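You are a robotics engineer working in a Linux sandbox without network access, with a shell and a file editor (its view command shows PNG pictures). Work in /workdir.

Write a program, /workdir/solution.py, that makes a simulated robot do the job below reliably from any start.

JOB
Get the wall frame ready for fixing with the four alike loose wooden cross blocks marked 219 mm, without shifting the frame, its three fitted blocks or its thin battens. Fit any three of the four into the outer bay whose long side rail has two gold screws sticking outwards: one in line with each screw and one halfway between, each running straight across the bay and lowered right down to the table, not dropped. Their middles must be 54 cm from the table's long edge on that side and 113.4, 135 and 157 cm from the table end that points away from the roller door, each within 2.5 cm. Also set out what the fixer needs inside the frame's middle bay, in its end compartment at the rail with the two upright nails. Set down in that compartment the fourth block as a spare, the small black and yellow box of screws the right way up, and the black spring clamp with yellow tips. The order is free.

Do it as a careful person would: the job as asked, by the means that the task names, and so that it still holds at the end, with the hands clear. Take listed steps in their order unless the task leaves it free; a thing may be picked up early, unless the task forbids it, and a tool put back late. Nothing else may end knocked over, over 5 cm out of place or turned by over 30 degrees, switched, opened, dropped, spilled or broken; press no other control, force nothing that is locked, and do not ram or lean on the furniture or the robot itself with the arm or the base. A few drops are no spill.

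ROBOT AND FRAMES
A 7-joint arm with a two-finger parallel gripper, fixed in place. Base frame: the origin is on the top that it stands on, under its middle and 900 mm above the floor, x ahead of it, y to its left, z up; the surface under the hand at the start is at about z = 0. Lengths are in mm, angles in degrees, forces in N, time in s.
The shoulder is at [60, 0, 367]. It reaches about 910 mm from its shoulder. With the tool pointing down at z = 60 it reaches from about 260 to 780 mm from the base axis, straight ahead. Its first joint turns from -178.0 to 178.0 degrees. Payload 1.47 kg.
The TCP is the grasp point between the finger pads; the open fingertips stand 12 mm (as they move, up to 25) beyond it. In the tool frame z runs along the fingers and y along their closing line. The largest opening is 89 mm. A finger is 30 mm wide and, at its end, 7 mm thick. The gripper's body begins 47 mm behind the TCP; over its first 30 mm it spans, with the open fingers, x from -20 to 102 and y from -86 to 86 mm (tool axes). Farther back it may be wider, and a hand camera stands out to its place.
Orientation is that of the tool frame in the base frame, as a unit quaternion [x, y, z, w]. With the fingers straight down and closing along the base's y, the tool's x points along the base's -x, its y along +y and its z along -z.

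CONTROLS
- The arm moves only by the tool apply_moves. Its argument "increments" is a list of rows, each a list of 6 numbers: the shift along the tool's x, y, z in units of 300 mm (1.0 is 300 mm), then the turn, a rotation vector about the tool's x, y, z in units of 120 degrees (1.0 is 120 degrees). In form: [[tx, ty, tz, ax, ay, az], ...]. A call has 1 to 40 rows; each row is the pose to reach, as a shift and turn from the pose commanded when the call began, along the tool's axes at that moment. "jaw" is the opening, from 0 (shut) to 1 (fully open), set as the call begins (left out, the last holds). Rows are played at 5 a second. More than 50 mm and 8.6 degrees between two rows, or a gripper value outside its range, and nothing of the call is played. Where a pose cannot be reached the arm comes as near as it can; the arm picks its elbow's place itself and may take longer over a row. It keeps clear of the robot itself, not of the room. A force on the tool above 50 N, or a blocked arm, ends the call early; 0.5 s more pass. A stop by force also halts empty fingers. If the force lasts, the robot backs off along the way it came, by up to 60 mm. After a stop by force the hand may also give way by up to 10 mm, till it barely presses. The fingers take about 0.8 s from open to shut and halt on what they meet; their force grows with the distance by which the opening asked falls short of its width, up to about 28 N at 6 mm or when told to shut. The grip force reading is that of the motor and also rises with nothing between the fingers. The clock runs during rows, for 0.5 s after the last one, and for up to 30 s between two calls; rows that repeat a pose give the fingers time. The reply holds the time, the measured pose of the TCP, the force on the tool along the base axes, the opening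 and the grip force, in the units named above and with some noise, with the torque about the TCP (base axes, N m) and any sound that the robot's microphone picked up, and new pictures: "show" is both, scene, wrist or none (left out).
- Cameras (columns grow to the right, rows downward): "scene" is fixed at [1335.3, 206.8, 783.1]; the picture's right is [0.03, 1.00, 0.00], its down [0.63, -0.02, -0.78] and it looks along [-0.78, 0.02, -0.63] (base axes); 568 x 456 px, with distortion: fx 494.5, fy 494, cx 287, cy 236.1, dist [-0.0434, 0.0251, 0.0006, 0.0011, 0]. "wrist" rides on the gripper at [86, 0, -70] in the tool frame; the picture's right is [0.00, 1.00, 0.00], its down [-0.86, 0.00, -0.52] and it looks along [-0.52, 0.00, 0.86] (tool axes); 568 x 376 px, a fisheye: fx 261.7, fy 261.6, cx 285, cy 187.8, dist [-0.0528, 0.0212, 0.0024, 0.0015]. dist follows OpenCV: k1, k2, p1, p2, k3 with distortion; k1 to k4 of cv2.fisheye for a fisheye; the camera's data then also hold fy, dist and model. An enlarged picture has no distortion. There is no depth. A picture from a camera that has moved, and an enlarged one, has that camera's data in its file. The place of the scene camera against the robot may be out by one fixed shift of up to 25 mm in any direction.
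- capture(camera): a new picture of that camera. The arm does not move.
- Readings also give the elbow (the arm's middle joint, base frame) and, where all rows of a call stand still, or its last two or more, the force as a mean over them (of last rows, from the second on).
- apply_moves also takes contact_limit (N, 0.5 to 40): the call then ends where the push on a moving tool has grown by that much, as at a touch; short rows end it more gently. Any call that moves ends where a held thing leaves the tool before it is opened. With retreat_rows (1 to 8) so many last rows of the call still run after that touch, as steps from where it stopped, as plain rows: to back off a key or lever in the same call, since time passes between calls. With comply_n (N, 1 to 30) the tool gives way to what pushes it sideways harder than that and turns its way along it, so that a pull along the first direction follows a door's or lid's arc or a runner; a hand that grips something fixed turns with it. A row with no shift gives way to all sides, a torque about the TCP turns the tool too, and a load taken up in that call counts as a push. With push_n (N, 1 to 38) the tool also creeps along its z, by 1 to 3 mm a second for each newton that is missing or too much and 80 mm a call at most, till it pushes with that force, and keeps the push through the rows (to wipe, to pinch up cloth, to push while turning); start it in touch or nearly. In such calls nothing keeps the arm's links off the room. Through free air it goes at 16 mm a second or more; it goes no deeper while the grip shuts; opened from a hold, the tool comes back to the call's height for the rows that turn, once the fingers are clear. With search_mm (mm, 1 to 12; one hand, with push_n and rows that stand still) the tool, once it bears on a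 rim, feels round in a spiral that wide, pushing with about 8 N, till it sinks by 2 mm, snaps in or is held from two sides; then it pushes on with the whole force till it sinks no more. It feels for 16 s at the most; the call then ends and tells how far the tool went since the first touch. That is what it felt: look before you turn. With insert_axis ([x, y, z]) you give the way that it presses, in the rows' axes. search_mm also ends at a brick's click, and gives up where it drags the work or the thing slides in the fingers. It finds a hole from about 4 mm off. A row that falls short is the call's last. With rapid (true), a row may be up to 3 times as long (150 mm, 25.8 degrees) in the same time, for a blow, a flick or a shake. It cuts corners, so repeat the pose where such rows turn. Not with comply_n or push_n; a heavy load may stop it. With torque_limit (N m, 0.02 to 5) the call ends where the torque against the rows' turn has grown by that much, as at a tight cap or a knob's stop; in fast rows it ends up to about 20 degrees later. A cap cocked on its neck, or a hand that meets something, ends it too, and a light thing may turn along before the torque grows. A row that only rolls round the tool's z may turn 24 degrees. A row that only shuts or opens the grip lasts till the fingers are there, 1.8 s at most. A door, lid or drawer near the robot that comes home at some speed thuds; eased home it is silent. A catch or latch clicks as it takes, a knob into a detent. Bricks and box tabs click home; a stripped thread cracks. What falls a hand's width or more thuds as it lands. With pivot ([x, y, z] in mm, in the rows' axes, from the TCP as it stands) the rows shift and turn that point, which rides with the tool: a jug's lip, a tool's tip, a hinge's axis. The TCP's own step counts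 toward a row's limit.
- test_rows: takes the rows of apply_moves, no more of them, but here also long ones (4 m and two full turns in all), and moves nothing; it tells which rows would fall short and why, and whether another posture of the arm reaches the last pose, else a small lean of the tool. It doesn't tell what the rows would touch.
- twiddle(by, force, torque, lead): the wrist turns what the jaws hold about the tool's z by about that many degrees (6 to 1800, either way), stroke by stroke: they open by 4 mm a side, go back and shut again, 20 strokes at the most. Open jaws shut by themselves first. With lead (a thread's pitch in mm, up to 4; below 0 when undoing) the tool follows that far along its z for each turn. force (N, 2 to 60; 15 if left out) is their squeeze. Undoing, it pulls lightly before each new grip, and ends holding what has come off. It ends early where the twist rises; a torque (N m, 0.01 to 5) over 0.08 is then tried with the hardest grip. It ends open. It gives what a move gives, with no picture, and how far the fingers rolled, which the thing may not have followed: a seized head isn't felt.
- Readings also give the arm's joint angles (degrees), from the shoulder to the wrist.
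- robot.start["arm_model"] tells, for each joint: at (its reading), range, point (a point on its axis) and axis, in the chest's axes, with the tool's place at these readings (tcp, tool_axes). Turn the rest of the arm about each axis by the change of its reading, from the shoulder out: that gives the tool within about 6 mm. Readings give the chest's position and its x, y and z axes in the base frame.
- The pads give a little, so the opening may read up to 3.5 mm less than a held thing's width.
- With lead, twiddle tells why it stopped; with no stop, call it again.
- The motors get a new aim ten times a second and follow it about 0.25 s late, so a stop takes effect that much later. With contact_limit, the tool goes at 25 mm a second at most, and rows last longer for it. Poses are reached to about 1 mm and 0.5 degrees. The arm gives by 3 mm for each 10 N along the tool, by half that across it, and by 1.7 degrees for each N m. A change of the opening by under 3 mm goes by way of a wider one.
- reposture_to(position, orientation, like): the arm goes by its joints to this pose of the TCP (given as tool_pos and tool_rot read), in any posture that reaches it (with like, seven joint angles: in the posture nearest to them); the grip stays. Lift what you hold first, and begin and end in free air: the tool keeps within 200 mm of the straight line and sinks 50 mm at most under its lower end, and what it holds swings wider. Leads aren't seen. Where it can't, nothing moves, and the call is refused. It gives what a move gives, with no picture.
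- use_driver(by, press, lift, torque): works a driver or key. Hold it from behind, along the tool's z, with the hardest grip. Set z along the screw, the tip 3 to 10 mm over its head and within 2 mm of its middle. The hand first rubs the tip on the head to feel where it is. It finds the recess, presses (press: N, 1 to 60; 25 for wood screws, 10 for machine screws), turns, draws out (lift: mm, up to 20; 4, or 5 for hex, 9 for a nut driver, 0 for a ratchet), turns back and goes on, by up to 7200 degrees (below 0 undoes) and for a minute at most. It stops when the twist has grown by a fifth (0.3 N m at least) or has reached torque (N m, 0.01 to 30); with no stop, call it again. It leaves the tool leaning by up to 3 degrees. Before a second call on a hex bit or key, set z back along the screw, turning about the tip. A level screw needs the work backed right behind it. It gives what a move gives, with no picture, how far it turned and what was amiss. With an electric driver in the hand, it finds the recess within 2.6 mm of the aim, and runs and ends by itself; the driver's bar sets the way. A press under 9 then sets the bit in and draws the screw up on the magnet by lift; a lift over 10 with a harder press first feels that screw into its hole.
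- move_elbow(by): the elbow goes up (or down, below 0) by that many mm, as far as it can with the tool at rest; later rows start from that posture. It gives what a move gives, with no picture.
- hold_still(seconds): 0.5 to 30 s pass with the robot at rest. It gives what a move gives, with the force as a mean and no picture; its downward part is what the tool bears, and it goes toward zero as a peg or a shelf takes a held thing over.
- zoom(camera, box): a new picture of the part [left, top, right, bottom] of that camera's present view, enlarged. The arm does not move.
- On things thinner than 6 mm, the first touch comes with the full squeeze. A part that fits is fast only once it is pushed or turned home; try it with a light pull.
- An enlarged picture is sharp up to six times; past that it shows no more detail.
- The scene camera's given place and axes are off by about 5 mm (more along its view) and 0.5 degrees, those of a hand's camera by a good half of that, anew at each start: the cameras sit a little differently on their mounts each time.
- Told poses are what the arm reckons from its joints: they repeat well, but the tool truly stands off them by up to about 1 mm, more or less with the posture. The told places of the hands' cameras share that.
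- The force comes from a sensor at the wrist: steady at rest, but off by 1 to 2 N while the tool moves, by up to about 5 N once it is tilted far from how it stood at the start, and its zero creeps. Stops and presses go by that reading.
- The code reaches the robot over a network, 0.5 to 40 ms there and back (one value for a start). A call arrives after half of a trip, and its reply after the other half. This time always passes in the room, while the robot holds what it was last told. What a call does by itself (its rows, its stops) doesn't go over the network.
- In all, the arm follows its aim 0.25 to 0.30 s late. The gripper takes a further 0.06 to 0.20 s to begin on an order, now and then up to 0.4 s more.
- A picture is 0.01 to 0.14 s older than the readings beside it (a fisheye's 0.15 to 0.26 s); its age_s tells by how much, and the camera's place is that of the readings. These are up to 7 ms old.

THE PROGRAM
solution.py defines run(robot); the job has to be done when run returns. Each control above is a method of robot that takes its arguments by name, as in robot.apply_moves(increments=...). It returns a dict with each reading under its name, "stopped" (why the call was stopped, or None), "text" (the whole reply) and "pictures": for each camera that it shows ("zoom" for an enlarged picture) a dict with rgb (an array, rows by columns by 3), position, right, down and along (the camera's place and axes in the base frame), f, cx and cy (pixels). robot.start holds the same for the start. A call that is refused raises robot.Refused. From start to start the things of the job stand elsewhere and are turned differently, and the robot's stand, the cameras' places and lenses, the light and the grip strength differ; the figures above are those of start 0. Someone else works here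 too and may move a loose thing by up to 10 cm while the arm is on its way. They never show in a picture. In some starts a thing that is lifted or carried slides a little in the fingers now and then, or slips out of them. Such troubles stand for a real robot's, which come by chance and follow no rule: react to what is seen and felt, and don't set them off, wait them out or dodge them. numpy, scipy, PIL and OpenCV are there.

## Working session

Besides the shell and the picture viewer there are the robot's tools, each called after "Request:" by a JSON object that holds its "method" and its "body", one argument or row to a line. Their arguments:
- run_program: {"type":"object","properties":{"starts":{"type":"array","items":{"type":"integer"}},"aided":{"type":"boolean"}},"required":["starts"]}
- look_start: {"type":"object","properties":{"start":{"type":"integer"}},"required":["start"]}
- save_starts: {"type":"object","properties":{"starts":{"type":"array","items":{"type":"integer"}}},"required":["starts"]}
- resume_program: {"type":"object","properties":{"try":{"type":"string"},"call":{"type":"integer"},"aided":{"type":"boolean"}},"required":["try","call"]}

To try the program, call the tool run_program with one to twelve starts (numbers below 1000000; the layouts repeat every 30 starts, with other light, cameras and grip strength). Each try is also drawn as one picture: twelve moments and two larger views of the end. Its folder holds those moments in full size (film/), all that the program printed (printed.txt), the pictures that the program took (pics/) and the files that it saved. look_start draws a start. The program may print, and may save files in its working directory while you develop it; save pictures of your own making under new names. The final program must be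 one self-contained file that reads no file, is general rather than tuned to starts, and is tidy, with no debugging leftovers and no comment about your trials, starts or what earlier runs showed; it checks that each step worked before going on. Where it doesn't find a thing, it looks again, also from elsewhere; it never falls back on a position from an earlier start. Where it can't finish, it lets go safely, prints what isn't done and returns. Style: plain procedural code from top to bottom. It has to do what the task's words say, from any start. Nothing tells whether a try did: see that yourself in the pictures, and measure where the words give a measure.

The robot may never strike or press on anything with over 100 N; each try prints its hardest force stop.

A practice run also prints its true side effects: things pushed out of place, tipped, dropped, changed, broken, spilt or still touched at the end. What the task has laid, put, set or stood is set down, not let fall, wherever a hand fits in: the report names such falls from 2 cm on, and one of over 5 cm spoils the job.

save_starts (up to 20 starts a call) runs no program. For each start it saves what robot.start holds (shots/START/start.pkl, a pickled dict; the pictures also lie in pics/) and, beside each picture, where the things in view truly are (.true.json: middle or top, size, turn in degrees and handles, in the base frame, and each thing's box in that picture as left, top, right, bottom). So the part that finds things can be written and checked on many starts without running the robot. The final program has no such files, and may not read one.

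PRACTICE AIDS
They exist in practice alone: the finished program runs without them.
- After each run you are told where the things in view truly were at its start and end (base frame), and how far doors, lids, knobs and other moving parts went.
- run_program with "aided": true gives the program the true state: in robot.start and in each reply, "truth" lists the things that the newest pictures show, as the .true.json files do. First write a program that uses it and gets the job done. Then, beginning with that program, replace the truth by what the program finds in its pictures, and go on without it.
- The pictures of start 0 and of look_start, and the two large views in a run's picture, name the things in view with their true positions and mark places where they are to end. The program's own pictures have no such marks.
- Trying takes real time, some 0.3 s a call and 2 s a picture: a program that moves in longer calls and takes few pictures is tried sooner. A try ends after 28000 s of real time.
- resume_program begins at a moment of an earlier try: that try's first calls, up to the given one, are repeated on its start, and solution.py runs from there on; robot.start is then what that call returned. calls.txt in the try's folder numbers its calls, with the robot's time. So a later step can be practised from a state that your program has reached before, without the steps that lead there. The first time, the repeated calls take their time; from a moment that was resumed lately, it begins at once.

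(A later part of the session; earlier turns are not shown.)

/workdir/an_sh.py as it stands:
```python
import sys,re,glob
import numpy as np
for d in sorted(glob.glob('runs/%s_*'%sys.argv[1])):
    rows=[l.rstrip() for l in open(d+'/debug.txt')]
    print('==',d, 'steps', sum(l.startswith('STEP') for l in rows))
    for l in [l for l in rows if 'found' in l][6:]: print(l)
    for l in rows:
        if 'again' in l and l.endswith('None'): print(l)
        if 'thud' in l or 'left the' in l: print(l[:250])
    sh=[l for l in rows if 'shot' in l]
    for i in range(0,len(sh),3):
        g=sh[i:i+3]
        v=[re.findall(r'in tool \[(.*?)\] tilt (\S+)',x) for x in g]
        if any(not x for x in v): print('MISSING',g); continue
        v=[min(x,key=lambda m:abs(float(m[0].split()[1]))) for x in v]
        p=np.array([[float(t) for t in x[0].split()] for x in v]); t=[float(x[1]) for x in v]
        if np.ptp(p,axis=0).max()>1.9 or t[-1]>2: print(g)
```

```bash
cd /workdir && ls && cat build.sh && wc -l src/*.py && python3 an_sh.py 015 | tail -60
```

```text
an3.py
an4.py
an5.py
an6.py
an_sh.py
an_sh2.py
build.sh
dat.py
devlib.py
ed.py
ex1.py
ex2.py
ex3.py
ex4.py
keep
kin0.py
mm.py
mont.py
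pics
reach.py
rp.py
runs
shots
solution.py
src
start0
t_box.py
t_box2.py
t_cal.py
t_find.py
t_p2.py
t_plan.py
t_r1.py
t_r2.py
t_x.py
tab.py
tab.txt
tab2.py
v
vis0.py
x_fault.py
x_piv.py
#!/bin/bash
# dev build (with debug hooks): ./build.sh ; final build: ./build.sh final
cd /workdir
if [ "$1" = final ]; then cat src/[a-f]_*.py | grep -v '^ *DEBUG(' > solution.py
else cat src/[a-f]_*.py src/z_dbg.py $1 > solution.py; fi
python3 -c "import ast;ast.parse(open('solution.py').read())" && wc -l solution.py
  155 src/a_head.py
  144 src/b_cam.py
  232 src/c_find.py
  117 src/d_arm.py
  182 src/e_plan.py
  374 src/f_job.py
   35 src/z_dbg.py
 1239 total
MISSING ['  shot', '  shot', '  shot']
MISSING ['  shot', '  shot', '  shot']
== runs/015_start184 steps 13
  found clamp(372.9 -110.0 12.0|-87.0) q0.81
  again clamp(376.0 -38.0 12.0|-34.0) q0.85 -> None
MISSING ['  shot', '  shot', '  shot']
MISSING ['  shot', '  shot', '  shot']
MISSING ['  shot', '  shot', '  shot']
MISSING ['  shot', '  shot', '  shot']
MISSING ['  shot', '  shot', '  shot']
MISSING ['  shot', '  shot', '  shot']
== runs/015_start215 steps 10
MISSING ['  shot', '  shot', '  shot']
MISSING ['  shot', '  shot', '  shot']
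MISSING ['  shot', '  shot', '  shot']
MISSING ['  shot', '  shot', '  shot']
MISSING ['  shot', '  shot', '  shot']
MISSING ['  shot', '  shot', '  shot']
== runs/015_start246 steps 10
MISSING ['  shot', '  shot', '  shot']
MISSING ['  shot', '  shot', '  shot']
MISSING ['  shot', '  shot', '  shot']
MISSING ['  shot', '  shot', '  shot']
MISSING ['  shot', '  shot', '  shot']
MISSING ['  shot', '  shot', '  shot']
== runs/015_start277 steps 11
MISSING ['  shot', '  shot', '  shot']
MISSING ['  shot', '  shot', '  shot']
MISSING ['  shot', '  shot', '  shot']
MISSING ['  shot', '  shot', '  shot']
MISSING ['  shot', '  shot', '  shot']
MISSING ['  shot', '  shot', '  shot']
== runs/015_start308 steps 11
MISSING ['  shot', '  shot', '  shot']
MISSING ['  shot', '  shot', '  shot']
MISSING ['  shot', '  shot', '  shot']
MISSING ['  shot', '  shot', '  shot']
MISSING ['  shot', '  shot', '  shot']
MISSING ['  shot', '  shot', '  shot']
== runs/015_start59 steps 11
MISSING ['  shot', '  shot', '  shot']
MISSING ['  shot', '  shot', '  shot']
MISSING ['  shot', '  shot', '  shot']
MISSING ['  shot', '  shot', '  shot']
MISSING ['  shot', '  shot', '  shot']
MISSING ['  shot', '  shot', '  shot']
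== runs/015_start60 steps 11
MISSING ['  shot', '  shot', '  shot']
MISSING ['  shot', '  shot', '  shot']
MISSING ['  shot', '  shot', '  shot']
MISSING ['  shot', '  shot', '  shot']
MISSING ['  shot', '  shot', '  shot']
MISSING ['  shot', '  shot', '  shot']
== runs/015_start91 steps 11
MISSING ['  shot', '  shot', '  shot']
MISSING ['  shot', '  shot', '  shot']
MISSING ['  shot', '  shot', '  shot']
MISSING ['  shot', '  shot', '  shot']
MISSING ['  shot', '  shot', '  shot']
MISSING ['  shot', '  shot', '  shot']
```

```bash
cd /workdir && cat src/a_head.py src/b_cam.py
```

```text
"""Fit three cross blocks into a wall frame and set out a spare block, screws and a clamp.

Everything is found with the hand camera. Lengths are in mm, angles in degrees and forces in N.
A pose is a 4 x 4 matrix; a solid is a box (x0, x1, y0, y1, z0, z1) in its owner's axes.
"""
import functools
import itertools

import cv2
import numpy as np
from scipy.optimize import least_squares
from scipy.spatial.transform import Rotation

# The frame's axes start in the inner corner of the screwed side rail and the nailed end rail:
# x runs across the bays and y along them.
BAY = 221.0
RAIL_TOP = 89.0
STUD_TOP = 54.0
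RAILS = [(-19, 0, -19, 1100, 0, RAIL_TOP), (0, 703, -19, 0, 0, RAIL_TOP),
         (703, 722, -19, 1100, 0, RAIL_TOP)]
STUDS = [(221, 240, 0, 1100, 16, STUD_TOP), (459, 478, 0, 1100, 16, STUD_TOP)]
FITTINGS = [(241, 458, 363, 382, 0, 44), (479, 702, 376, 395, 0, 44),    # fitted blocks
            (0, 221, 560, 700, 0, 12),                                   # battens
            (226, 235, -14, -5, 0, 112), (464, 473, -14, -5, 0, 112),    # upright nails
            (91, 98, 0, 31, 60, 68)]                                     # stray screw point
OUTER_BAY, COMPARTMENT = (0, BAY, 0, 700), (240, 459, 0, 363)
SCREW_HEIGHT = 26.0
SLOTS_FROM_TABLE_END = np.array([1134.0, 1350.0, 1570.0])

UPRIGHT, FLAT = (219.0, 19.0, 44.0), (219.0, 44.0, 19.0)
BOX, CLAMP = (112.0, 72.0, 52.0), (154.0, 94.0, 24.0)
BOX_FOOT, BOX_RIM = (107.0, 67.0), (93.0, 55.0)
CLAMP_LEVERS = [((-35, 27), (5, 19)), ((5, 19), (45, 18)), ((45, 18), (62, 11))]
CLAMP_SOLIDS = [(-77, -15, -47, 47, -12, 12), (-15, 77, -29, 29, -12, 12)]
CLAMP_TIPS = [((-72, 41), (-36, 36)), ((61, 3), (73, 3))]

# The part of the table that is searched, and the camera places (x, y, z, yaw, pitch) that cover it.
TABLE = (200, 1000, -520, 860)
SURVEY = [(600, -200, 400, -25, 25), (500, -100, 380, 40, 10), (620, 50, 400, -30, 25),
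          (480, 220, 400, 70, 15), (560, 430, 400, 20, 25), (400, 580, 400, 75, 15)]
SECOND_SURVEY = [(450, -280, 380, -60, 15), (700, -120, 380, 15, 31), (640, 150, 380, 10, 31),
                 (440, 20, 360, -40, 0), (430, 560, 380, 60, 20), (650, 330, 380, 50, 28)]

COUNTS = {"block": 4, "box": 1, "clamp": 1}
SURE = {"block": 0.85, "box": 0.5, "clamp": 0.55}
# For each shape: its width where it is gripped, places along it, depths of the grip, and the fingers' play.
GRIPS = {UPRIGHT: (19, (0, 15, -15, 30, -30, 45, -45), (30, 23, 17), 16),
         FLAT: (44, (0, 20, -20, 40, -40), (16, 11), 18),
         BOX: (72, (0,), (38, 28), 17),
         CLAMP: (58, (18,), (21, 15), 20)}
SHARES = {"block": (272, 298, 10, 353), "clamp": (322, 449, 10, 180), "box": (307, 449, 190, 353)}

SHOULDER = np.array([60.0, 0.0, 367.0])
TOOL_LENGTH, WRIST_OFFSET, STRETCH = 246.85, 76.0, 648.8
CAMERA_IN_TOOL = np.array([86.0, 0.0, -70.0])
FULL_OPENING, PUSH_OPENING, RELEASE_PLAY = 88.8, 80.0, 11.0
TOUCH, PRESS = 4.0, 10.0
NO_LOAD = np.zeros((0, 3))
PASSING_HEIGHT = 135.0
HOVER, LOW_HOVER = 160.0, 62.0
ROOMY = 15.0
ENTRY_YAW = 33.0
SWING = (20, 16, 13, 10.5, 8, 5, 2.5, 0)
SLOT_TOLERANCE, SQUARE = 12.0, 3.0
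MOST_STEPS = 40


# ---------------------------------------------------------------- geometry

def pose_of(place=(0, 0, 0), yaw=0.0, pitch=0.0, roll=0.0):
    """A pose turned by yaw about z, then by roll about its x, then with its x raised by pitch."""
    pose = np.eye(4)
    pose[:3, :3] = Rotation.from_euler("ZXY", [yaw, roll, -pitch], degrees=True).as_matrix()
    pose[:3, 3] = place
    return pose


def hand_pose(place, yaw=0.0, pitch=0.0, roll=0.0):
    """The tool pointing down, its camera toward yaw and its fingers leaning that way by pitch."""
    return pose_of(place, yaw, pitch, roll) @ np.diag([1.0, -1.0, -1.0, 1.0])


def inverse(pose):
    return np.linalg.inv(pose)


def carry_points(pose, points):
    return np.asarray(points, float) @ pose[:3, :3].T + pose[:3, 3]


def shifted(pose, by):
    moved = pose.copy()
    moved[:3, 3] += by
    return moved


def raised_by(pose, height):
    return shifted(pose, (0, 0, height))


def yaw_of(pose):
    return np.degrees(np.arctan2(pose[1, 0], pose[0, 0]))


def wrapped(angle, period=360.0):
    return (angle + period / 2) % period - period / 2


def unit(vectors):
    return vectors / np.linalg.norm(vectors, axis=-1, keepdims=True)


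def centred(size):
    return tuple(side * length / 2 for length in size for side in (-1, 1))


def corners(solid):
    return np.array(list(itertools.product(solid[0:2], solid[2:4], solid[4:6])), float)


def surface_points(solid, spacing):
    axes = [np.linspace(low, high, int(np.ceil((high - low) / spacing)) + 1)
            for low, high in zip(solid[0::2], solid[1::2])]
    points = np.stack(np.meshgrid(*axes, indexing="ij"), -1).reshape(-1, 3)
    return points[((points == solid[0::2]) | (points == solid[1::2])).any(1)]


def fingertip_depth(opening):
    """How far the fingertips stand beyond the TCP: the fingers swing on links of 55 mm."""
    return np.sqrt(55.0 ** 2 - (opening / 2 - 8.95) ** 2) - 29.85


def hand_solids(opening):
    """The fingers, their links, the body and the camera as solids in the tool's axes."""
    pad, tip = opening / 2, fingertip_depth(opening)
    swing = np.arcsin((pad - 8.95) / 55) + np.radians(26.2)
    knuckle = np.array([35 + 56.5 * np.sin(swing), -90.75 + 55.7 * np.cos(swing)])
    outline = np.linspace([pad + 18, tip - 46], knuckle, 6)
    finger = [(-16, 16, pad, pad + 7, tip - 38, tip), (-9, 9, pad, pad + 14, tip - 42, tip - 9),
              (-14, 14, pad + 3, pad + 18, -47, tip - 39)]
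    finger += [(-8, 8, pad + 5, outer[0], knuckle[1] - 14, (inner[1] + outer[1]) / 2)
               for inner, outer in zip(outline, outline[1:])]
    mirrored = [(x0, x1, -y1, -y0, z0, z1) for x0, x1, y0, y1, z0, z1 in finger]
    body = [(-23, 29, -52, 52, -80, -47), (-38, 38, -52, 52, -150, -80), (-57, -30, -18, 18, -120, -81),
            (-45, 45, -50, 50, -260, -150), (72, 104, -14, 14, -94, -60)]
    return finger + mirrored + body


@functools.lru_cache(None)
def hand_points(opening):
    solids = hand_solids(opening)
    return np.vstack([surface_points(solid, 8) for solid in solids[:-5]]
                     + [surface_points(solid, 12) for solid in solids[-5:]])


# ---------------------------------------------------------------- pictures

def camera_pose(picture, mount_error):
    """The picture's told camera pose, corrected by a shift and a turn in the camera's axes."""
    told, fix = np.eye(4), np.eye(4)
    axes = np.array([picture["right"], picture["down"], picture["along"]], float).T
    told[:3, :3], told[:3, 3] = Rotation.from_matrix(axes).as_matrix(), picture["position"]
    fix[:3, :3], fix[:3, 3] = Rotation.from_rotvec(mount_error[3:], degrees=True).as_matrix(), mount_error[:3]
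    return told @ fix


def fisheye_radius(view, angle):
    k, square = view["dist"], angle * angle
    return angle * (1 + square * (k[0] + square * (k[1] + square * (k[2] + square * k[3]))))


def project(view, points):
    """Pixels of points given in the base frame."""
    x, y, z = np.moveaxis(carry_points(inverse(view["pose"]), points), -1, 0)
    if view.get("model") == "fisheye":
        radius = np.hypot(x, y) + 1e-9
        scale = fisheye_radius(view, np.minimum(np.arctan2(radius, z), 1.5)) / radius
    else:
        scale = 1 / np.maximum(z, 1e-3)
    return np.stack([view["cx"] + view["f"] * x * scale,
                     view["cy"] + view.get("fy", view["f"]) * y * scale], -1).astype(np.float32)


def sample(image, pixels):
    return cv2.remap(image, pixels[..., 0], pixels[..., 1], cv2.INTER_LINEAR)


def make_view(picture, tool, opening, mount_error):
    """A picture with its true pose, the pixels that the hand leaves free, and its colour layers."""
    view = dict(picture, pose=camera_pose(picture, mount_error), tool=tool)
    rgb = picture["rgb"].astype(np.float32) + 4
    free = np.ones(rgb.shape[:2], np.uint8)
    if view.get("model") == "fisheye":
        rows, columns = np.indices(free.shape)
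        free[np.hypot(columns - view["cx"], rows - view["cy"]) > 0.48 * free.shape[1]] = 0
    for solid in hand_solids(opening)[:-4]:
        pixels = project(view, carry_points(tool, surface_points(solid, 15)))
        cv2.fillConvexPoly(free, cv2.convexHull(np.clip(pixels, -4000, 4000).astype(np.int32)), 0)
    free = cv2.erode(free, np.ones((9, 9), np.uint8), borderValue=0)
    brightness = rgb.mean(2)
    lit = (free > 0) & (brightness >= np.median(brightness[free > 0]))
    red, green, blue = np.moveaxis(rgb / np.median(rgb[lit], axis=0), -1, 0)
    view["free"] = free.astype(np.float32)
    view["light"] = np.log((red + green + blue) / 3)
    view["dark"] = np.clip((0.62 - np.maximum(red, green)) / 0.22, 0, 1)
    view["gold"] = np.log(green / blue)
    view["yellow"] = np.clip((view["gold"] - 0.2) / 0.25, 0, 1) * np.clip((green - 0.4) / 0.25, 0, 1)
    view["grey"] = np.clip((-view["gold"] - 0.08) / 0.1, 0, 1)
    view["painted"] = np.maximum.reduce([view["dark"], view["yellow"], view["grey"]])
    return view


def grid_points(area, step, height):
    x, y = np.meshgrid(np.arange(area[0], area[1], step), np.arange(area[2], area[3], step), indexing="ij")
    return np.stack([x, y, np.full(x.shape, float(height))], -1)


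def hidden_by(obstacles, eye, points):
    """Which points lie inside or behind one of the (pose, solid) obstacles, seen from the eye."""
    hidden = np.zeros(points.shape[:-1], bool)
    for pose, solid in obstacles:
        start = carry_points(inverse(pose), eye)
        ray = (points - eye) @ pose[:3, :3] + 1e-9
        low, high = (solid[0::2] - start) / ray, (solid[1::2] - start) / ray
        enter, leave = np.minimum(low, high).max(-1), np.maximum(low, high).min(-1)
        hidden |= (enter < leave) & (enter < 0.995) & (leave > 0)
    return hidden


def plan_view(views, layer, area, step, height, obstacles=()):
    """One layer of the views, laid out on the level plane at this height and averaged over them."""
    points = grid_points(area, step, height)
    total, count = np.zeros(points.shape[:2], np.float32), np.zeros(points.shape[:2], np.float32)
    for view in views:
        pixels, eye = project(view, points), view["pose"][:3, 3]
        hidden = hidden_by(obstacles, eye, points[::2, ::2]).repeat(2, 0).repeat(2, 1)
        seen = (sample(view["free"], pixels) > 0.99) & ~hidden[:len(points), :points.shape[1]]
        steepness = (eye[2] - height) / np.linalg.norm(points - eye, axis=-1)
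        weight = (seen * steepness ** 3).astype(np.float32)
        values = sample(view[layer], pixels)
        if layer == "light":
            seen = seen.astype(np.float32)
            around = [cv2.GaussianBlur(image, (0, 0), 30 / step) for image in (values * seen, seen)]
            values = np.clip(values - around[0] / (around[1] + 1e-4), -0.25, 0.25)
        total += weight * values
        count += weight
    return total / (count + 0.01)


def match_patches(first, second, usable, reach):
    """Cells where a patch of the first plan is found again in the second, and where it lies there."""
    half, pairs = 14, []
    for a, b in np.argwhere(usable[::22, ::22]) * 22:
        window = second[a - half - reach:a + half + reach + 1, b - half - reach:b + half + reach + 1]
        score = cv2.matchTemplate(window, first[a - half:a + half + 1, b - half:b + half + 1], cv2.TM_CCOEFF_NORMED)
        u, v = np.unravel_index(score.argmax(), score.shape)
        if score[u, v] < 0.75 or min(u, v) == 0 or max(u, v) == 2 * reach:
            continue
        peak = score[u - 1:u + 2, v - 1:v + 2]
        cross = (peak[2, 2] + peak[0, 0] - peak[0, 2] - peak[2, 0]) / 4
        curve = -np.array([[peak[2, 1] + peak[0, 1] - 2 * peak[1, 1], cross],
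                           [cross, peak[1, 2] + peak[1, 0] - 2 * peak[1, 1]]])
        if np.linalg.eigvalsh(curve)[0] > 0.02:
            fine = np.linalg.solve(curve, [(peak[2, 1] - peak[0, 1]) / 2, (peak[1, 2] - peak[1, 0]) / 2])
            pairs.append([[a, b], [a + u - reach + fine[0], b + v - reach + fine[1]]])
    return np.array(pairs, float).reshape(-1, 2, 2)


def find_mount_error(views):
    """How the camera sits on its mount: the error that makes the table's grain agree in all views."""
    step, error = 1.5, np.zeros(6)
    points = grid_points(TABLE, step, 0)
    for reach, tolerance in ((9, 1.5), (3, 0.6)):
        poses = [camera_pose(view, error) for view in views]
        grain, usable, matches = [], [], []
        for view, pose in zip(views, poses):
            pixels = project(dict(view, pose=pose), points)
            light = sample(view["light"], pixels)
            grain.append(cv2.GaussianBlur(light, (0, 0), 0.8) - cv2.GaussianBlur(light, (0, 0), 4))
            usable.append(cv2.erode(sample(view["free"], pixels), np.ones((49, 49)), borderValue=0) > 0.99)
        for i, j in itertools.combinations(range(len(views)), 2):
            places = match_patches(grain[i], grain[j], usable[i] & usable[j], reach) * step + points[0, 0, :2]
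            places = np.dstack([places, np.zeros((len(places), 2))])
            matches.append([(k, carry_points(inverse(poses[k]), places[:, n])) for n, k in enumerate((i, j))])
        if sum(len(match[0][1]) for match in matches) < 60:
            return None

        def mismatch(trial):
            trial_poses = [camera_pose(view, trial) for view in views]

            def on_table(k, rays):
                eye, rays = trial_poses[k][:3, 3], rays @ trial_poses[k][:3, :3].T
                return eye[:2] - rays[:, :2] * eye[2] / rays[:, 2:]
            return np.concatenate([(on_table(*one) - on_table(*other)).ravel() for one, other in matches])

        error = least_squares(mismatch, error, loss="cauchy", f_scale=tolerance, x_scale=[1, 1, 1, .1, .1, .1]).x
    return error
```

```bash
cd /workdir && cat src/c_find.py
```

```text
# ---------------------------------------------------------------- finding things

def stroke_kernel(strokes, yaw, step):
    """A filter that sums weighted means over strokes (start, end, width, weight), turned by yaw."""
    size = int(max(np.hypot(*point) + stroke[2] for stroke in strokes for point in stroke[:2]) / step) + 1
    kernel = np.zeros((2 * size + 1, 2 * size + 1), np.float32)
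    turn = pose_of(yaw=yaw)[:2, :2]
    for start, end, width, weight in strokes:
        start, end = turn @ start, turn @ end
        side = unit(end - start)[::-1] * [-width / 2, width / 2]
        outline = np.array([start + side, end + side, end - side, start - side]) / step + size
        patch = np.zeros(kernel.shape, np.uint8)
        cv2.fillConvexPoly(patch, np.round(outline[:, ::-1] * 16).astype(np.int32), 1, shift=4)
        kernel += patch * np.float32(weight / patch.sum())
    return kernel


def search(layers, area, step, yaws, count, spacing=12):
    """The best places (score, x, y, yaw) for a pattern of strokes on plan views, best first."""
    best = np.full(layers[0][0].shape, -np.inf)
    best_yaw = np.zeros(best.shape)
    for yaw in yaws:
        score = sum(cv2.filter2D(plan, -1, stroke_kernel(strokes, yaw, step), borderType=cv2.BORDER_CONSTANT)
                    for plan, strokes in layers)
        best_yaw[score > best] = yaw
        best = np.maximum(best, score)
    window = np.ones((2 * int(spacing / step) + 1,) * 2)
    peaks = sorted(np.argwhere(best == cv2.dilate(best, window)), key=lambda cell: -best[tuple(cell)])
    return [(best[a, b], area[0] + a * step, area[2] + b * step, best_yaw[a, b]) for a, b in peaks[:count]]


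def outlined(length, width, rim):
    """Strokes for a rectangle that stands out from a rim around it."""
    x, y = length / 2, width / 2 + 2 + rim / 2
    return [((-x + 2, 0), (x - 2, 0), width - 5, 1), ((-x, y), (x, y), rim, -0.4), ((-x, -y), (x, -y), rim, -0.4),
            ((x + 3, 0), (x + 3 + rim, 0), width, -0.1), ((-x - 3, 0), (-x - 3 - rim, 0), width, -0.1)]


def edge_samples(lines, spacing):
    """Points, directions, outward directions and line numbers along lines (start, end, outward)."""
    rows = []
    for number, (start, end, outward) in enumerate(lines):
        start, end = np.array(start, float), np.array(end, float)
        count = max(3, int(np.linalg.norm(end - start) / spacing))
        rows += [np.r_[start + (end - start) * share, unit(end - start), outward, number]
                 for share in (np.arange(count) + 1) / (count + 1)]
    rows = np.array(rows).reshape(-1, 10)
    return rows[:, 0:3], rows[:, 3:6], rows[:, 6:9], rows[:, 9].astype(int)


def top_edges(solid):
    """The two long and the two short edges of a solid's top."""
    x0, x1, y0, y1, _, z = solid
    return [((x0, y0, z), (x1, y0, z), (0, -1, 0)), ((x0, y1, z), (x1, y1, z), (0, 1, 0)),
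            ((x0, y0, z), (x0, y1, z), (-1, 0, 0)), ((x1, y0, z), (x1, y1, z), (1, 0, 0))]


def find_edges(view, layer, pose, samples, reach, obstacles):
    """Across each edge sample, the innermost clear step down of the layer within reach."""
    points, along, outward, numbers = samples
    eye, placed = view["pose"][:3, 3], carry_points(pose, points)
    along, outward = along @ pose[:3, :3].T, outward @ pose[:3, :3].T
    across = unit(np.cross(along, placed - eye))
    across *= np.sign((across * outward).sum(1, keepdims=True))
    pixel = np.linalg.norm(placed - eye, axis=1) / view["f"]
    offsets = np.linspace(-1, 1, 61) * (reach + 2.5 * pixel[:, None])
    profile, seen = 0, ~hidden_by(obstacles, eye, placed + 2 * across)
    for slide in (-2, 0, 2):
        pixels = project(view, (placed + slide * along)[:, None] + offsets[..., None] * across[:, None])
        profile = profile + sample(view[layer], pixels) / 3
        seen &= sample(view["free"], pixels).min(1) > 0.99
    found, strength = np.zeros(len(points)), np.zeros(len(points))
    for k in np.flatnonzero(seen):
        here = offsets[k]
        drop = np.interp(here - 1.2 * pixel[k], here, profile[k]) - np.interp(here + 1.2 * pixel[k], here, profile[k])
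        drop[abs(here) > reach + pixel[k]] = np.nan
        peaks = 1 + np.flatnonzero((drop[1:-1] >= drop[:-2]) & (drop[1:-1] > drop[2:]) & (drop[1:-1] > 0.04))
        if len(peaks):
            first = peaks[drop[peaks] > 0.5 * drop[peaks].max()][0]
            found[k], strength[k] = here[first], drop[first]
    return dict(points=points[seen], numbers=numbers[seen], across=across[seen], pixel=pixel[seen],
                targets=(placed + found[:, None] * across)[seen], clear=strength[seen] > 0)


def fit_edges(views, layer, pose_at, start, samples_for, reaches, obstacles=(), stiffness=1e-3):
    """Fit the pose pose_at(values) to a thing's edges. Gives the values and, for each edge that
    shows, the share of it that lies where the fit puts it."""
    values = np.array(start, float)
    for reach in reaches:
        pose = pose_at(values)
        parts = [find_edges(view, layer, pose, samples_for(view, pose), reach, obstacles) for view in views]
        edges = {key: np.concatenate([part[key] for part in parts]) for key in parts[0]}

        def misses(trial):
            gaps = ((carry_points(pose_at(trial), edges["points"]) - edges["targets"]) * edges["across"]).sum(1)
            return gaps / (edges["pixel"] + 0.2)

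        def residuals(trial):
            return np.r_[misses(trial)[edges["clear"]], stiffness * (trial - start)]

        values = least_squares(residuals, values, loss="cauchy", f_scale=max(0.5, reach / 4), max_nfev=20).x
    good = edges["clear"] & (abs(misses(values)) < 1.3)
    return values, {number: good[edges["numbers"] == number].mean() for number in set(edges["numbers"])}


def frame_obstacles(frame):
    return [(frame, solid) for solid in RAILS + STUDS + FITTINGS]


def find_frame(views):
    """The frame's pose from the light tops of its rails and studs, or None."""
    step, middle = 4.0, np.array([230.0, 200.0])

    def strips(*ends):
        strokes = []
        for start, end in ends:
            side = unit(np.subtract(end, start))[::-1] * [-16, 16]
            strokes += [(start - middle + side * k, end - middle + side * k, 14 - 6 * abs(k), 1 - 1.5 * abs(k))
                        for k in (-1, 0, 1)]
        return strokes

    rails = strips(((-9.5, -19), (-9.5, 450)), ((0, -9.5), (500, -9.5)))
    studs = strips(((230.5, 20), (230.5, 450)), ((468.5, 20), (468.5, 350)))
    layers = [(plan_view(views, "light", TABLE, step, RAIL_TOP), rails),
              (plan_view(views, "light", TABLE, step, STUD_TOP), studs)]
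    _, x, y, yaw = search(layers, TABLE, step, np.arange(-30, 30.1, 1.5), 1)[0]
    corner = carry_points(pose_of((x, y, 0), yaw), [*-middle, 0])
    lines = top_edges((20, 500, -19, 0, 0, RAIL_TOP))[:2]
    for x0, x1, _, _, _, top in RAILS[:1] + STUDS:
        lines += top_edges((x0, x1, 30, 560, 0, top))[2:]
    samples = edge_samples(lines, 20)
    values, shares = fit_edges(views, "light", lambda v: pose_of((v[0], v[1], 0), v[2]), [*corner[:2], yaw],
                               lambda *_: samples, (7, 3, 1.5))
    if len(shares) < 6 or np.mean(list(shares.values())) < 0.6:
        return None
    return pose_of((values[0], values[1], 0), values[2])


def find_screws(views, frame):
    """Where the two gold screws stick out of the side rail, along the frame's y, or None."""
    along = np.arange(0, 620, 0.5)
    points = np.stack(np.broadcast_arrays(np.arange(-58, -27, 1.0)[:, None], along, SCREW_HEIGHT), -1)
    signal = np.zeros(len(along))
    for view in views:
        pixels = project(view, carry_points(frame, points))
        gold = np.median(sample(view["gold"], pixels), axis=0)
        seen = sample(view["free"], pixels).min(0) > 0.99
        ridge = np.convolve(gold, np.ones(5) / 5, "same")
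        ridge -= np.maximum(np.roll(ridge, 14), np.roll(ridge, -14))
        signal = np.maximum(signal, ridge * (seen & np.roll(seen, 18) & np.roll(seen, -18)))
    span = SLOTS_FROM_TABLE_END[2] - SLOTS_FROM_TABLE_END[0]
    apart = abs(along - along[:, None] - span) < 25
    pairs = np.minimum(signal, signal[:, None]) * apart + 0.1 * (signal + signal[:, None]) * apart
    near, far = np.unravel_index(pairs.argmax(), pairs.shape)
    return (along[near], along[far]) if min(signal[near], signal[far]) > 0.05 else None


def make_thing(kind, size, x, y, yaw, quality=1.0):
    return {"kind": kind, "size": size, "pose": pose_of((x, y, size[2] / 2), yaw), "quality": quality, "lost": False}


def thing_solids(thing):
    return CLAMP_SOLIDS if thing["kind"] == "clamp" else [centred(thing["size"])]


def obstacles_of(things):
    return [(thing["pose"], solid) for thing in things for solid in thing_solids(thing)]


def fit_block(views, size, x, y, yaw, frame, obstacles, known=False):
    """A block of this size near this place, fitted to the edges of its light top. The sides are enough for one
    that spans the bay, with its ends against the wood, or for a known one whose ends are out of sight."""
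    lines, start = top_edges(centred(size)), inverse(frame) @ pose_of((x, y, 0), yaw)
    spans = abs(start[0, 3] - BAY / 2) < 15 and start[1, 3] > 0 and abs(wrapped(yaw_of(start), 180)) < 8
    samples = edge_samples(lines[:2] if spans else lines, 12)

    def pose_at(v):
        return frame @ pose_of((BAY / 2 if spans else v[0], v[1], size[2] / 2), v[2])

    values, shares = fit_edges(views, "light", pose_at, [*start[:2, 3], yaw_of(start)], lambda *_: samples,
                               (7, 3, 1.5), obstacles)
    sides = [shares.get(k, 0) for k in (0, 1)]
    ends = [shares[k] for k in (2, 3) if k in shares] or [float(spans or known)]
    quality = min(np.mean(sides), 0.25 + min(sides), 0.35 + np.mean(ends))
    return make_thing("block", size, *pose_at(values)[:2, 3], yaw_of(pose_at(values)), quality)


def find_blocks(views, area, frame, obstacles, size=UPRIGHT):
    plan = plan_view(views, "light", area, 2.5, size[2], obstacles)
    found = search([(plan, outlined(size[0], size[1], 7))], area, 2.5, np.arange(0, 180, 2.5), 16)
    return [fit_block(views, size, x, y, yaw, frame, obstacles) for score, x, y, yaw in found if score > 0.07]


def box_outline(view, pose):
    """Edge samples along the box's dark outline: the foot of a wall that faces the camera, else its rim."""
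    eye, top, lines = carry_points(inverse(pose), view["pose"][:3, 3]), BOX[2] / 2, []
    for rim, foot in zip(top_edges(centred(BOX_RIM) + (0, top)), top_edges(centred(BOX_FOOT) + (0, -top))):
        facing = unit(eye - np.add(*rim[:2]) / 2) @ rim[2]
        lines += [rim] if facing < 0.3 else [foot] if facing > 0.42 else []
    return edge_samples(lines, 8)


def find_box(views, area, obstacles):
    """The box of screws, standing with its grey contents up."""
    body = [((-47, 0), (47, 0), 55, 0.7)] + outlined(125, 85, 14)[1:]
    layers = [(plan_view(views, "painted", area, 3, BOX[2] / 2, obstacles), body),
              (plan_view(views, "grey", area, 3, BOX[2] - 8, obstacles), [((-35, 0), (35, 0), 36, 0.3)])]
    boxes = []
    for score, x, y, yaw in search(layers, area, 3, np.arange(0, 180, 6), 3, 40):
        if score > 0.5:
            values, shares = fit_edges(views, "painted", lambda v: pose_of((v[0], v[1], BOX[2] / 2), v[2]),
                                       [x, y, yaw], box_outline, (12, 6, 3), obstacles)
            boxes.append(make_thing("box", BOX, *values, score * np.mean(list(shares.values()) or [0]) ** 0.5))
    return boxes


def find_clamp(views, area, obstacles):
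    def both_sides(lines, width, weight):
        return [((a[0], side * a[1]), (b[0], side * b[1]), width, weight / len(lines) / 2)
                for a, b in lines for side in (-1, 1)]

    around = both_sides([((-30, 43), (10, 37)), ((10, 37), (55, 35)), ((-70, 7), (-30, 4))], 7, -0.5)
    patterns = {"dark": both_sides(CLAMP_LEVERS, 11, 0.5) + around,
                "yellow": both_sides(CLAMP_TIPS, 8, 0.5) + both_sides(CLAMP_LEVERS[:2], 11, -0.25) + around}
    yaws = np.arange(0, 360, 6)
    for step in (3.0, 1.0):
        layers = [(plan_view(views, layer, area, step, 15, obstacles), strokes) for layer, strokes in patterns.items()]
        score, x, y, yaw = search(layers, area, step, yaws, 1)[0]
        area, yaws = (x - 100, x + 100, y - 100, y + 100), yaw + np.arange(-6, 6.1, 1.0)
    return [make_thing("clamp", CLAMP, x, y, yaw, score)]
```

```bash
cd /workdir && cat src/d_arm.py src/e_plan.py
```

```text
# ---------------------------------------------------------------- the arm

def note(arm, reply):
    """Take over a reply's readings. Gives whether its call was stopped."""
    arm["tool"] = pose_of(reply["tool_pos"])
    arm["tool"][:3, :3] = Rotation.from_quat(reply["tool_rot"]).as_matrix()
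    arm["force"], arm["width"] = np.array(reply["contact_force"]), reply["grip_width"]
    DEBUG("reply", arm, reply)
    return bool(reply["stopped"])


def spare_reach(tool):
    """How much farther the arm could stretch with the tool at this pose."""
    wrist = tool[:3, 3] - TOOL_LENGTH * tool[:3, 2] - SHOULDER
    along = wrist @ tool[:3, 2]
    return STRETCH - np.hypot(along, np.sqrt(wrist @ wrist - along ** 2) - WRIST_OFFSET)


def bearing(place):
    return np.degrees(np.arctan2(place[1] - SHOULDER[1], place[0] - SHOULDER[0]))


def wrist_twist(tool):
    return wrapped(bearing(tool[:3, 3]) - yaw_of(tool))


def forward(model, angles):
    """The tool's pose and its Jacobian at these joint angles."""
    turn, shift, points, axes = np.eye(3), np.array([0, 0, SHOULDER[2]]), [], []
    for point, axis, angle in zip(model["point"], model["axis"], np.radians(angles - np.array(model["at"]))):
        points.append(turn @ point + shift)
        axes.append(unit(turn @ axis))
        step = Rotation.from_rotvec(axes[-1] * angle).as_matrix()
        turn, shift = step @ turn, step @ (shift - points[-1]) + points[-1]
    tool = pose_of(turn @ model["tcp"] + shift)
    tool[:3, :3] = turn @ np.array(model["tool_axes"]).T
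    return tool, np.hstack([np.cross(axes, tool[:3, 3] - points) / 300, axes]).T


def posture(model, goal):
    """Joint angles that reach the pose with the elbow up and the upper arm untwisted."""
    angles = np.array([bearing(goal[:3, 3]), 20, 0, 110, 0, 50, wrist_twist(goal)])
    free = [0, 1, 3, 4, 5, 6]
    for _ in range(40):
        tool, jacobian = forward(model, angles)
        miss = np.r_[(goal - tool)[:3, 3] / 300, Rotation.from_matrix(goal[:3, :3] @ tool[:3, :3].T).as_rotvec()]
        if np.linalg.norm(miss) < 2e-3:
            break
        jacobian = jacobian[:, free]
        step = np.degrees(np.linalg.solve(jacobian.T @ jacobian + 1e-3 * np.eye(6), jacobian.T @ miss))
        angles[free] += step * min(1, 15 / abs(step).max())
    return angles


def move(arm, goal, step=30.0, turn=6.0, start=None, **options):
    """Go straight to a pose, by rows of at most this step and turn. Gives whether it was stopped."""
    way = inverse(arm["tool"] if start is None else start) @ goal
    shift, spin = way[:3, 3], Rotation.from_matrix(way[:3, :3]).as_rotvec(degrees=True)
    count = int(np.clip(np.ceil(max(np.linalg.norm(shift) / step, np.linalg.norm(spin) / turn)), 1, 37))
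    rows = [(np.r_[shift / 300, spin / 120] * min(row + 1, count) / count).tolist() for row in range(count + 3)]
    stopped = note(arm, arm["robot"].apply_moves(increments=rows, **options))
    DEBUG("move", goal, arm)
    return stopped


def set_opening(arm, opening):
    note(arm, arm["robot"].apply_moves(increments=[[0.0] * 6] * 2, jaw=float(min(1.0, opening / FULL_OPENING))))
    DEBUG("jaw %.1f" % opening, None, arm)


def settle(arm):
    note(arm, arm["robot"].hold_still(seconds=0.5))


def raised(arm, tool):
    """The pose above this one at which the hand and what it holds pass over everything."""
    lowest = carry_points(tool, np.vstack([hand_points(30), arm["load"]]))[:, 2].min()
    return shifted(tool, (0, 0, max(0.0, PASSING_HEIGHT - lowest)))


def rise(arm):
    above = raised(arm, arm["tool"])
    if above[2, 3] > arm["tool"][2, 3] + 3:
        move(arm, above, step=20)


def travel(arm, goal, opening=None):
    """Rise clear, set the opening, then swing over to the pose or as near above it as is clear."""
    rise(arm)
    if opening and abs(arm["width"] - opening) > 1:
        set_opening(arm, opening)
    goal = raised(arm, goal)
    robot = arm["robot"]
    try:
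        robot.reposture_to(position=goal[:3, 3].tolist(), like=posture(robot.start["arm_model"], goal).tolist(),
                           orientation=Rotation.from_matrix(goal[:3, :3]).as_quat().tolist())
    except robot.Refused:
        DEBUG("refused", goal)
        move(arm, goal)
    settle(arm)
    DEBUG("travel", goal, arm)


def look(arm, box=None):
    """A view from the hand camera, or an enlarged part of it."""
    if box is None:
        picture = arm["robot"].capture(camera="wrist")["pictures"]["wrist"]
    else:
        picture = arm["robot"].zoom(camera="wrist", box=box)["pictures"]["zoom"]
    return make_view(picture, arm["tool"], arm["width"], arm["mount_error"])


def put_camera(arm, x, y, z, yaw, pitch):
    turned = hand_pose((x, y, z), yaw, pitch)
    travel(arm, shifted(turned, -turned[:3, :3] @ CAMERA_IN_TOOL), FULL_OPENING)


# ---------------------------------------------------------------- planning

def clearance(points, obstacles):
    """The least distance from the points to the obstacles, up to ROOMY; below 0 inside one."""
    points, least = np.ascontiguousarray(points[points[:, 2] < PASSING_HEIGHT].T), ROOMY
    for pose, solid in obstacles if points.size else ():
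        local = pose[:3, :3].T @ (points - pose[:3, 3:])
        outside = np.maximum(np.c_[list(solid[0::2])] - local, local - np.c_[list(solid[1::2])])
        farthest = outside.max(0)
        if farthest.min() < least:
            least = min(least, (np.linalg.norm(np.maximum(outside, 0), axis=0) + np.minimum(farthest, 0)).min())
    return least


def crowding(points, obstacles):
    gap = clearance(points, obstacles)
    return 60 / gap - 60 / ROOMY if gap > 1.5 else np.inf


def strain(tool):
    """The cost of a pose near the end of the arm's reach or of its wrist's turn."""
    spare = min(spare_reach(tool), spare_reach(raised_by(tool, HOVER)))
    twist = abs(wrist_twist(tool))
    return 80 / spare + twist / 90 if spare > 6 and twist < 160 else np.inf


def hand_cost(tool, opening, obstacles):
    cost = strain(tool)
    return cost + crowding(carry_points(tool, hand_points(opening)), obstacles) if cost < np.inf else cost


def load_points(thing):
    return np.vstack([surface_points(solid, 6) for solid in thing_solids(thing)])


@functools.lru_cache(None)
def grips_for(size, rolls):
    """Ways to take a thing of this size, the most comfortable first. "before" is the tool in the thing's axes as it
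    comes down, "after" the same once the closing fingers have drawn the thing into line with them."""
    width, offsets, overlaps, play = GRIPS[size]
    top, grips = size[2] / 2, []
    for offset, overlap, pitch, roll, yaw in itertools.product(offsets, overlaps, (0, 10, 18, 26), rolls, (0, 180)):
        depth = min(overlap, (2 * top - 3 - 16 * np.sin(np.radians(pitch))) / np.cos(np.radians(pitch)))
        pinch = (offset, 0, top - depth * np.cos(np.radians(pitch)) / 2)
        back = pose_of((0, 0, depth / 2 - fingertip_depth(width)))
        needed = width * np.cos(np.radians(roll)) + depth * np.sin(np.radians(abs(roll)))
        cost = 0.05 * abs(offset - offsets[0]) + 0.3 * (overlaps[0] - depth) + 0.06 * pitch + 0.4 * abs(roll)
        before = pose_of(pinch, 0, 0, roll) @ hand_pose((0, 0, 0), yaw, pitch) @ back
        for extra, more in ((play, 0), (0.6 * play, 3)):
            opening = min(FULL_OPENING, round(needed + extra))
            if min(carry_points(before, hand_points(gap))[:, 2].min() for gap in (opening, width)) > 1.5 - top:
                grips.append({"cost": cost + more, "width": width, "opening": opening, "before": before,
                              "after": hand_pose(pinch, yaw, pitch) @ back, "key": (offset, overlap, pitch, yaw)})
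    return sorted(grips, key=lambda grip: grip["cost"])


def distrust(thing, way):
    """The cost of a grip or push that has failed on this thing before."""
    return 3 * thing["failed"].count(way["key"])


def taking_cost(thing, grip, obstacles):
    tool = thing["pose"] @ grip["before"]
    cost = hand_cost(tool, grip["opening"], obstacles)
    if cost < np.inf and not np.allclose(grip["before"], grip["after"]):
        cost += crowding(carry_points(tool @ inverse(grip["after"]), load_points(thing)), obstacles)
    return cost


def best_place(grip, places, obstacles):
    """The cheapest of the (cost, pose) places, which come cheapest first, for a thing held in this grip."""
    best = np.inf, None
    for cost, pose in places:
        if cost >= best[0]:
            break
        tool = pose @ grip["after"]
        if cost + strain(tool) < best[0]:
            cost += hand_cost(tool, grip["width"] + RELEASE_PLAY, obstacles)
            best = (cost, pose) if cost < best[0] else best
    return best


def best_move(scene, things, places_for, rolls=(0, -10, 10, -18, 18, -25, 25, -32, 32)):
    """The cheapest (thing, grip, pose) for taking one of the things to one of its places, or None."""
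    best = np.inf, None
    for thing in things:
        places, obstacles = sorted(places_for(thing), key=lambda place: place[0]), surroundings(scene, thing)
        chosen = {}
        for grip in grips_for(thing["size"], rolls) if places else ():
            if grip["cost"] + places[0][0] >= best[0]:
                break
            if grip["key"] not in chosen:
                chosen[grip["key"]] = best_place(grip, places, obstacles)
            cost, pose = chosen[grip["key"]]
            cost += distrust(thing, grip)
            if cost + grip["cost"] < best[0]:
                cost += grip["cost"] + taking_cost(thing, grip, obstacles)
                best = (cost, (thing, grip, pose)) if cost < best[0] else best
    return best[1]


def in_frame(scene, thing):
    """The thing's x, y and yaw in the frame's axes."""
    pose = inverse(scene["frame"]) @ thing["pose"]
    return pose[0, 3], pose[1, 3], yaw_of(pose)


def on_table(scene, thing, x, y, yaw):
    return scene["frame"] @ pose_of((x, y, thing["size"][2] / 2), yaw)


def surroundings(scene, thing):
    return frame_obstacles(scene["frame"]) + obstacles_of([other for other in scene["things"] if other is not thing])


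def margin_in(scene, area, thing):
    """How far the thing's outline stays inside this area of the frame."""
    outline = np.vstack([corners(solid) for solid in thing_solids(thing)])
    points = carry_points(inverse(scene["frame"]) @ thing["pose"], outline)[:, :2]
    return min((points.min(0) - area[0::2]).min(), (area[1::2] - points.max(0)).min())


def entry_places(scene, block, slot):
    """Where the block can come down aslant into the bay, on its way to this slot."""
    places, obstacles, points = [], surroundings(scene, block), load_points(block)
    for y, yaw in itertools.product(slot + np.arange(-200, 61, 15), (ENTRY_YAW, -ENTRY_YAW)):
        pose = on_table(scene, block, BAY / 2, y, yaw)
        swung = scene["frame"] @ hand_pose((BAY / 2, y, 45), 0, 20)
        if y > 0 and spare_reach(swung) > 20 and clearance(carry_points(pose, points), obstacles) > 9:
            places += [(0.03 * abs(y - slot), pose @ pose_of(yaw=turn)) for turn in (0, 180)]
    return places


def store_places(scene, thing):
    """Where the thing can be set down in the compartment, in its own share of it if that is free."""
    places, obstacles, points = [], surroundings(scene, thing), load_points(thing)
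    xs, ys = np.arange(COMPARTMENT[0] + 5, COMPARTMENT[1], 10), np.arange(COMPARTMENT[2], COMPARTMENT[3], 20)
    for x, y, yaw in itertools.product(xs, ys, range(0, 360, 15)):
        pose = on_table(scene, thing, x, y, yaw)
        inside, own = (margin_in(scene, area, dict(thing, pose=pose)) for area in (COMPARTMENT, SHARES[thing["kind"]]))
        if inside > 16 and own > -30:
            cost = 60 / min(inside - 12, 20) - 0.5 * min(own, 0) + crowding(carry_points(pose, points), obstacles)
            places += [(cost, pose)] if cost < np.inf else []
    return places


def place_back(scene, thing, grip):
    """A pose for the held thing about where it was taken from, with room for the hand to let go."""
    obstacles, points, places = surroundings(scene, thing), load_points(thing), []
    for by in itertools.product(range(-60, 61, 15), repeat=2):
        pose = shifted(thing["pose"], (*by, 0))
        places.append((0.05 * np.linalg.norm(by) + crowding(carry_points(pose, points), obstacles), pose))
    _, pose = best_place(grip, sorted(places, key=lambda place: place[0]), obstacles)
    return thing["pose"] if pose is None else pose


def square_places(scene, block, slot):
    """Where the block can be swung square to the bay, as near to its slot as the hand gets."""
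    _, y, yaw = in_frame(scene, block)
    yaw -= wrapped(yaw, 180)
    ends = [slot, *np.arange(min(y, slot) - 60, max(y, slot) + 30, 8)]
    return [(0.25 * min(abs(end - slot), 20) + 0.03 * abs(end - slot), on_table(scene, block, BAY / 2, end, yaw))
            for end in ends if end > 50]


def best_push(scene, block, slot):
    """The cheapest (block, push, pose) for sliding the block to its slot with both fingers, or None."""
    _, y, _ = in_frame(scene, block)
    side, obstacles, best = np.sign(slot - y), surroundings(scene, block), (np.inf, None)
    for pitch, yaw in itertools.product((0, 10, 18, 25, 32), (90, -90)):
        tool = hand_pose((BAY / 2, 0, 0), yaw, pitch * side * np.sign(yaw))
        points = carry_points(tool, hand_points(PUSH_OPENING))
        lift = 3.5 - points[:, 2].min()
        lead = (side * points[points[:, 2] + lift < block["size"][2], 1]).max() + block["size"][1] / 2
        ends = [scene["frame"] @ shifted(tool, (0, at, lift)) for at in (y - side * (lead + 14), slot - side * lead)]
        push = {"start": ends[0], "end": ends[1], "key": (pitch, yaw)}
        cost = 0.1 * pitch + distrust(block, push) + sum(hand_cost(end, PUSH_OPENING, obstacles) for end in ends)
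        if cost < best[0]:
            best = cost, (block, push, on_table(scene, block, BAY / 2, slot, 0))
    return best[1]
```

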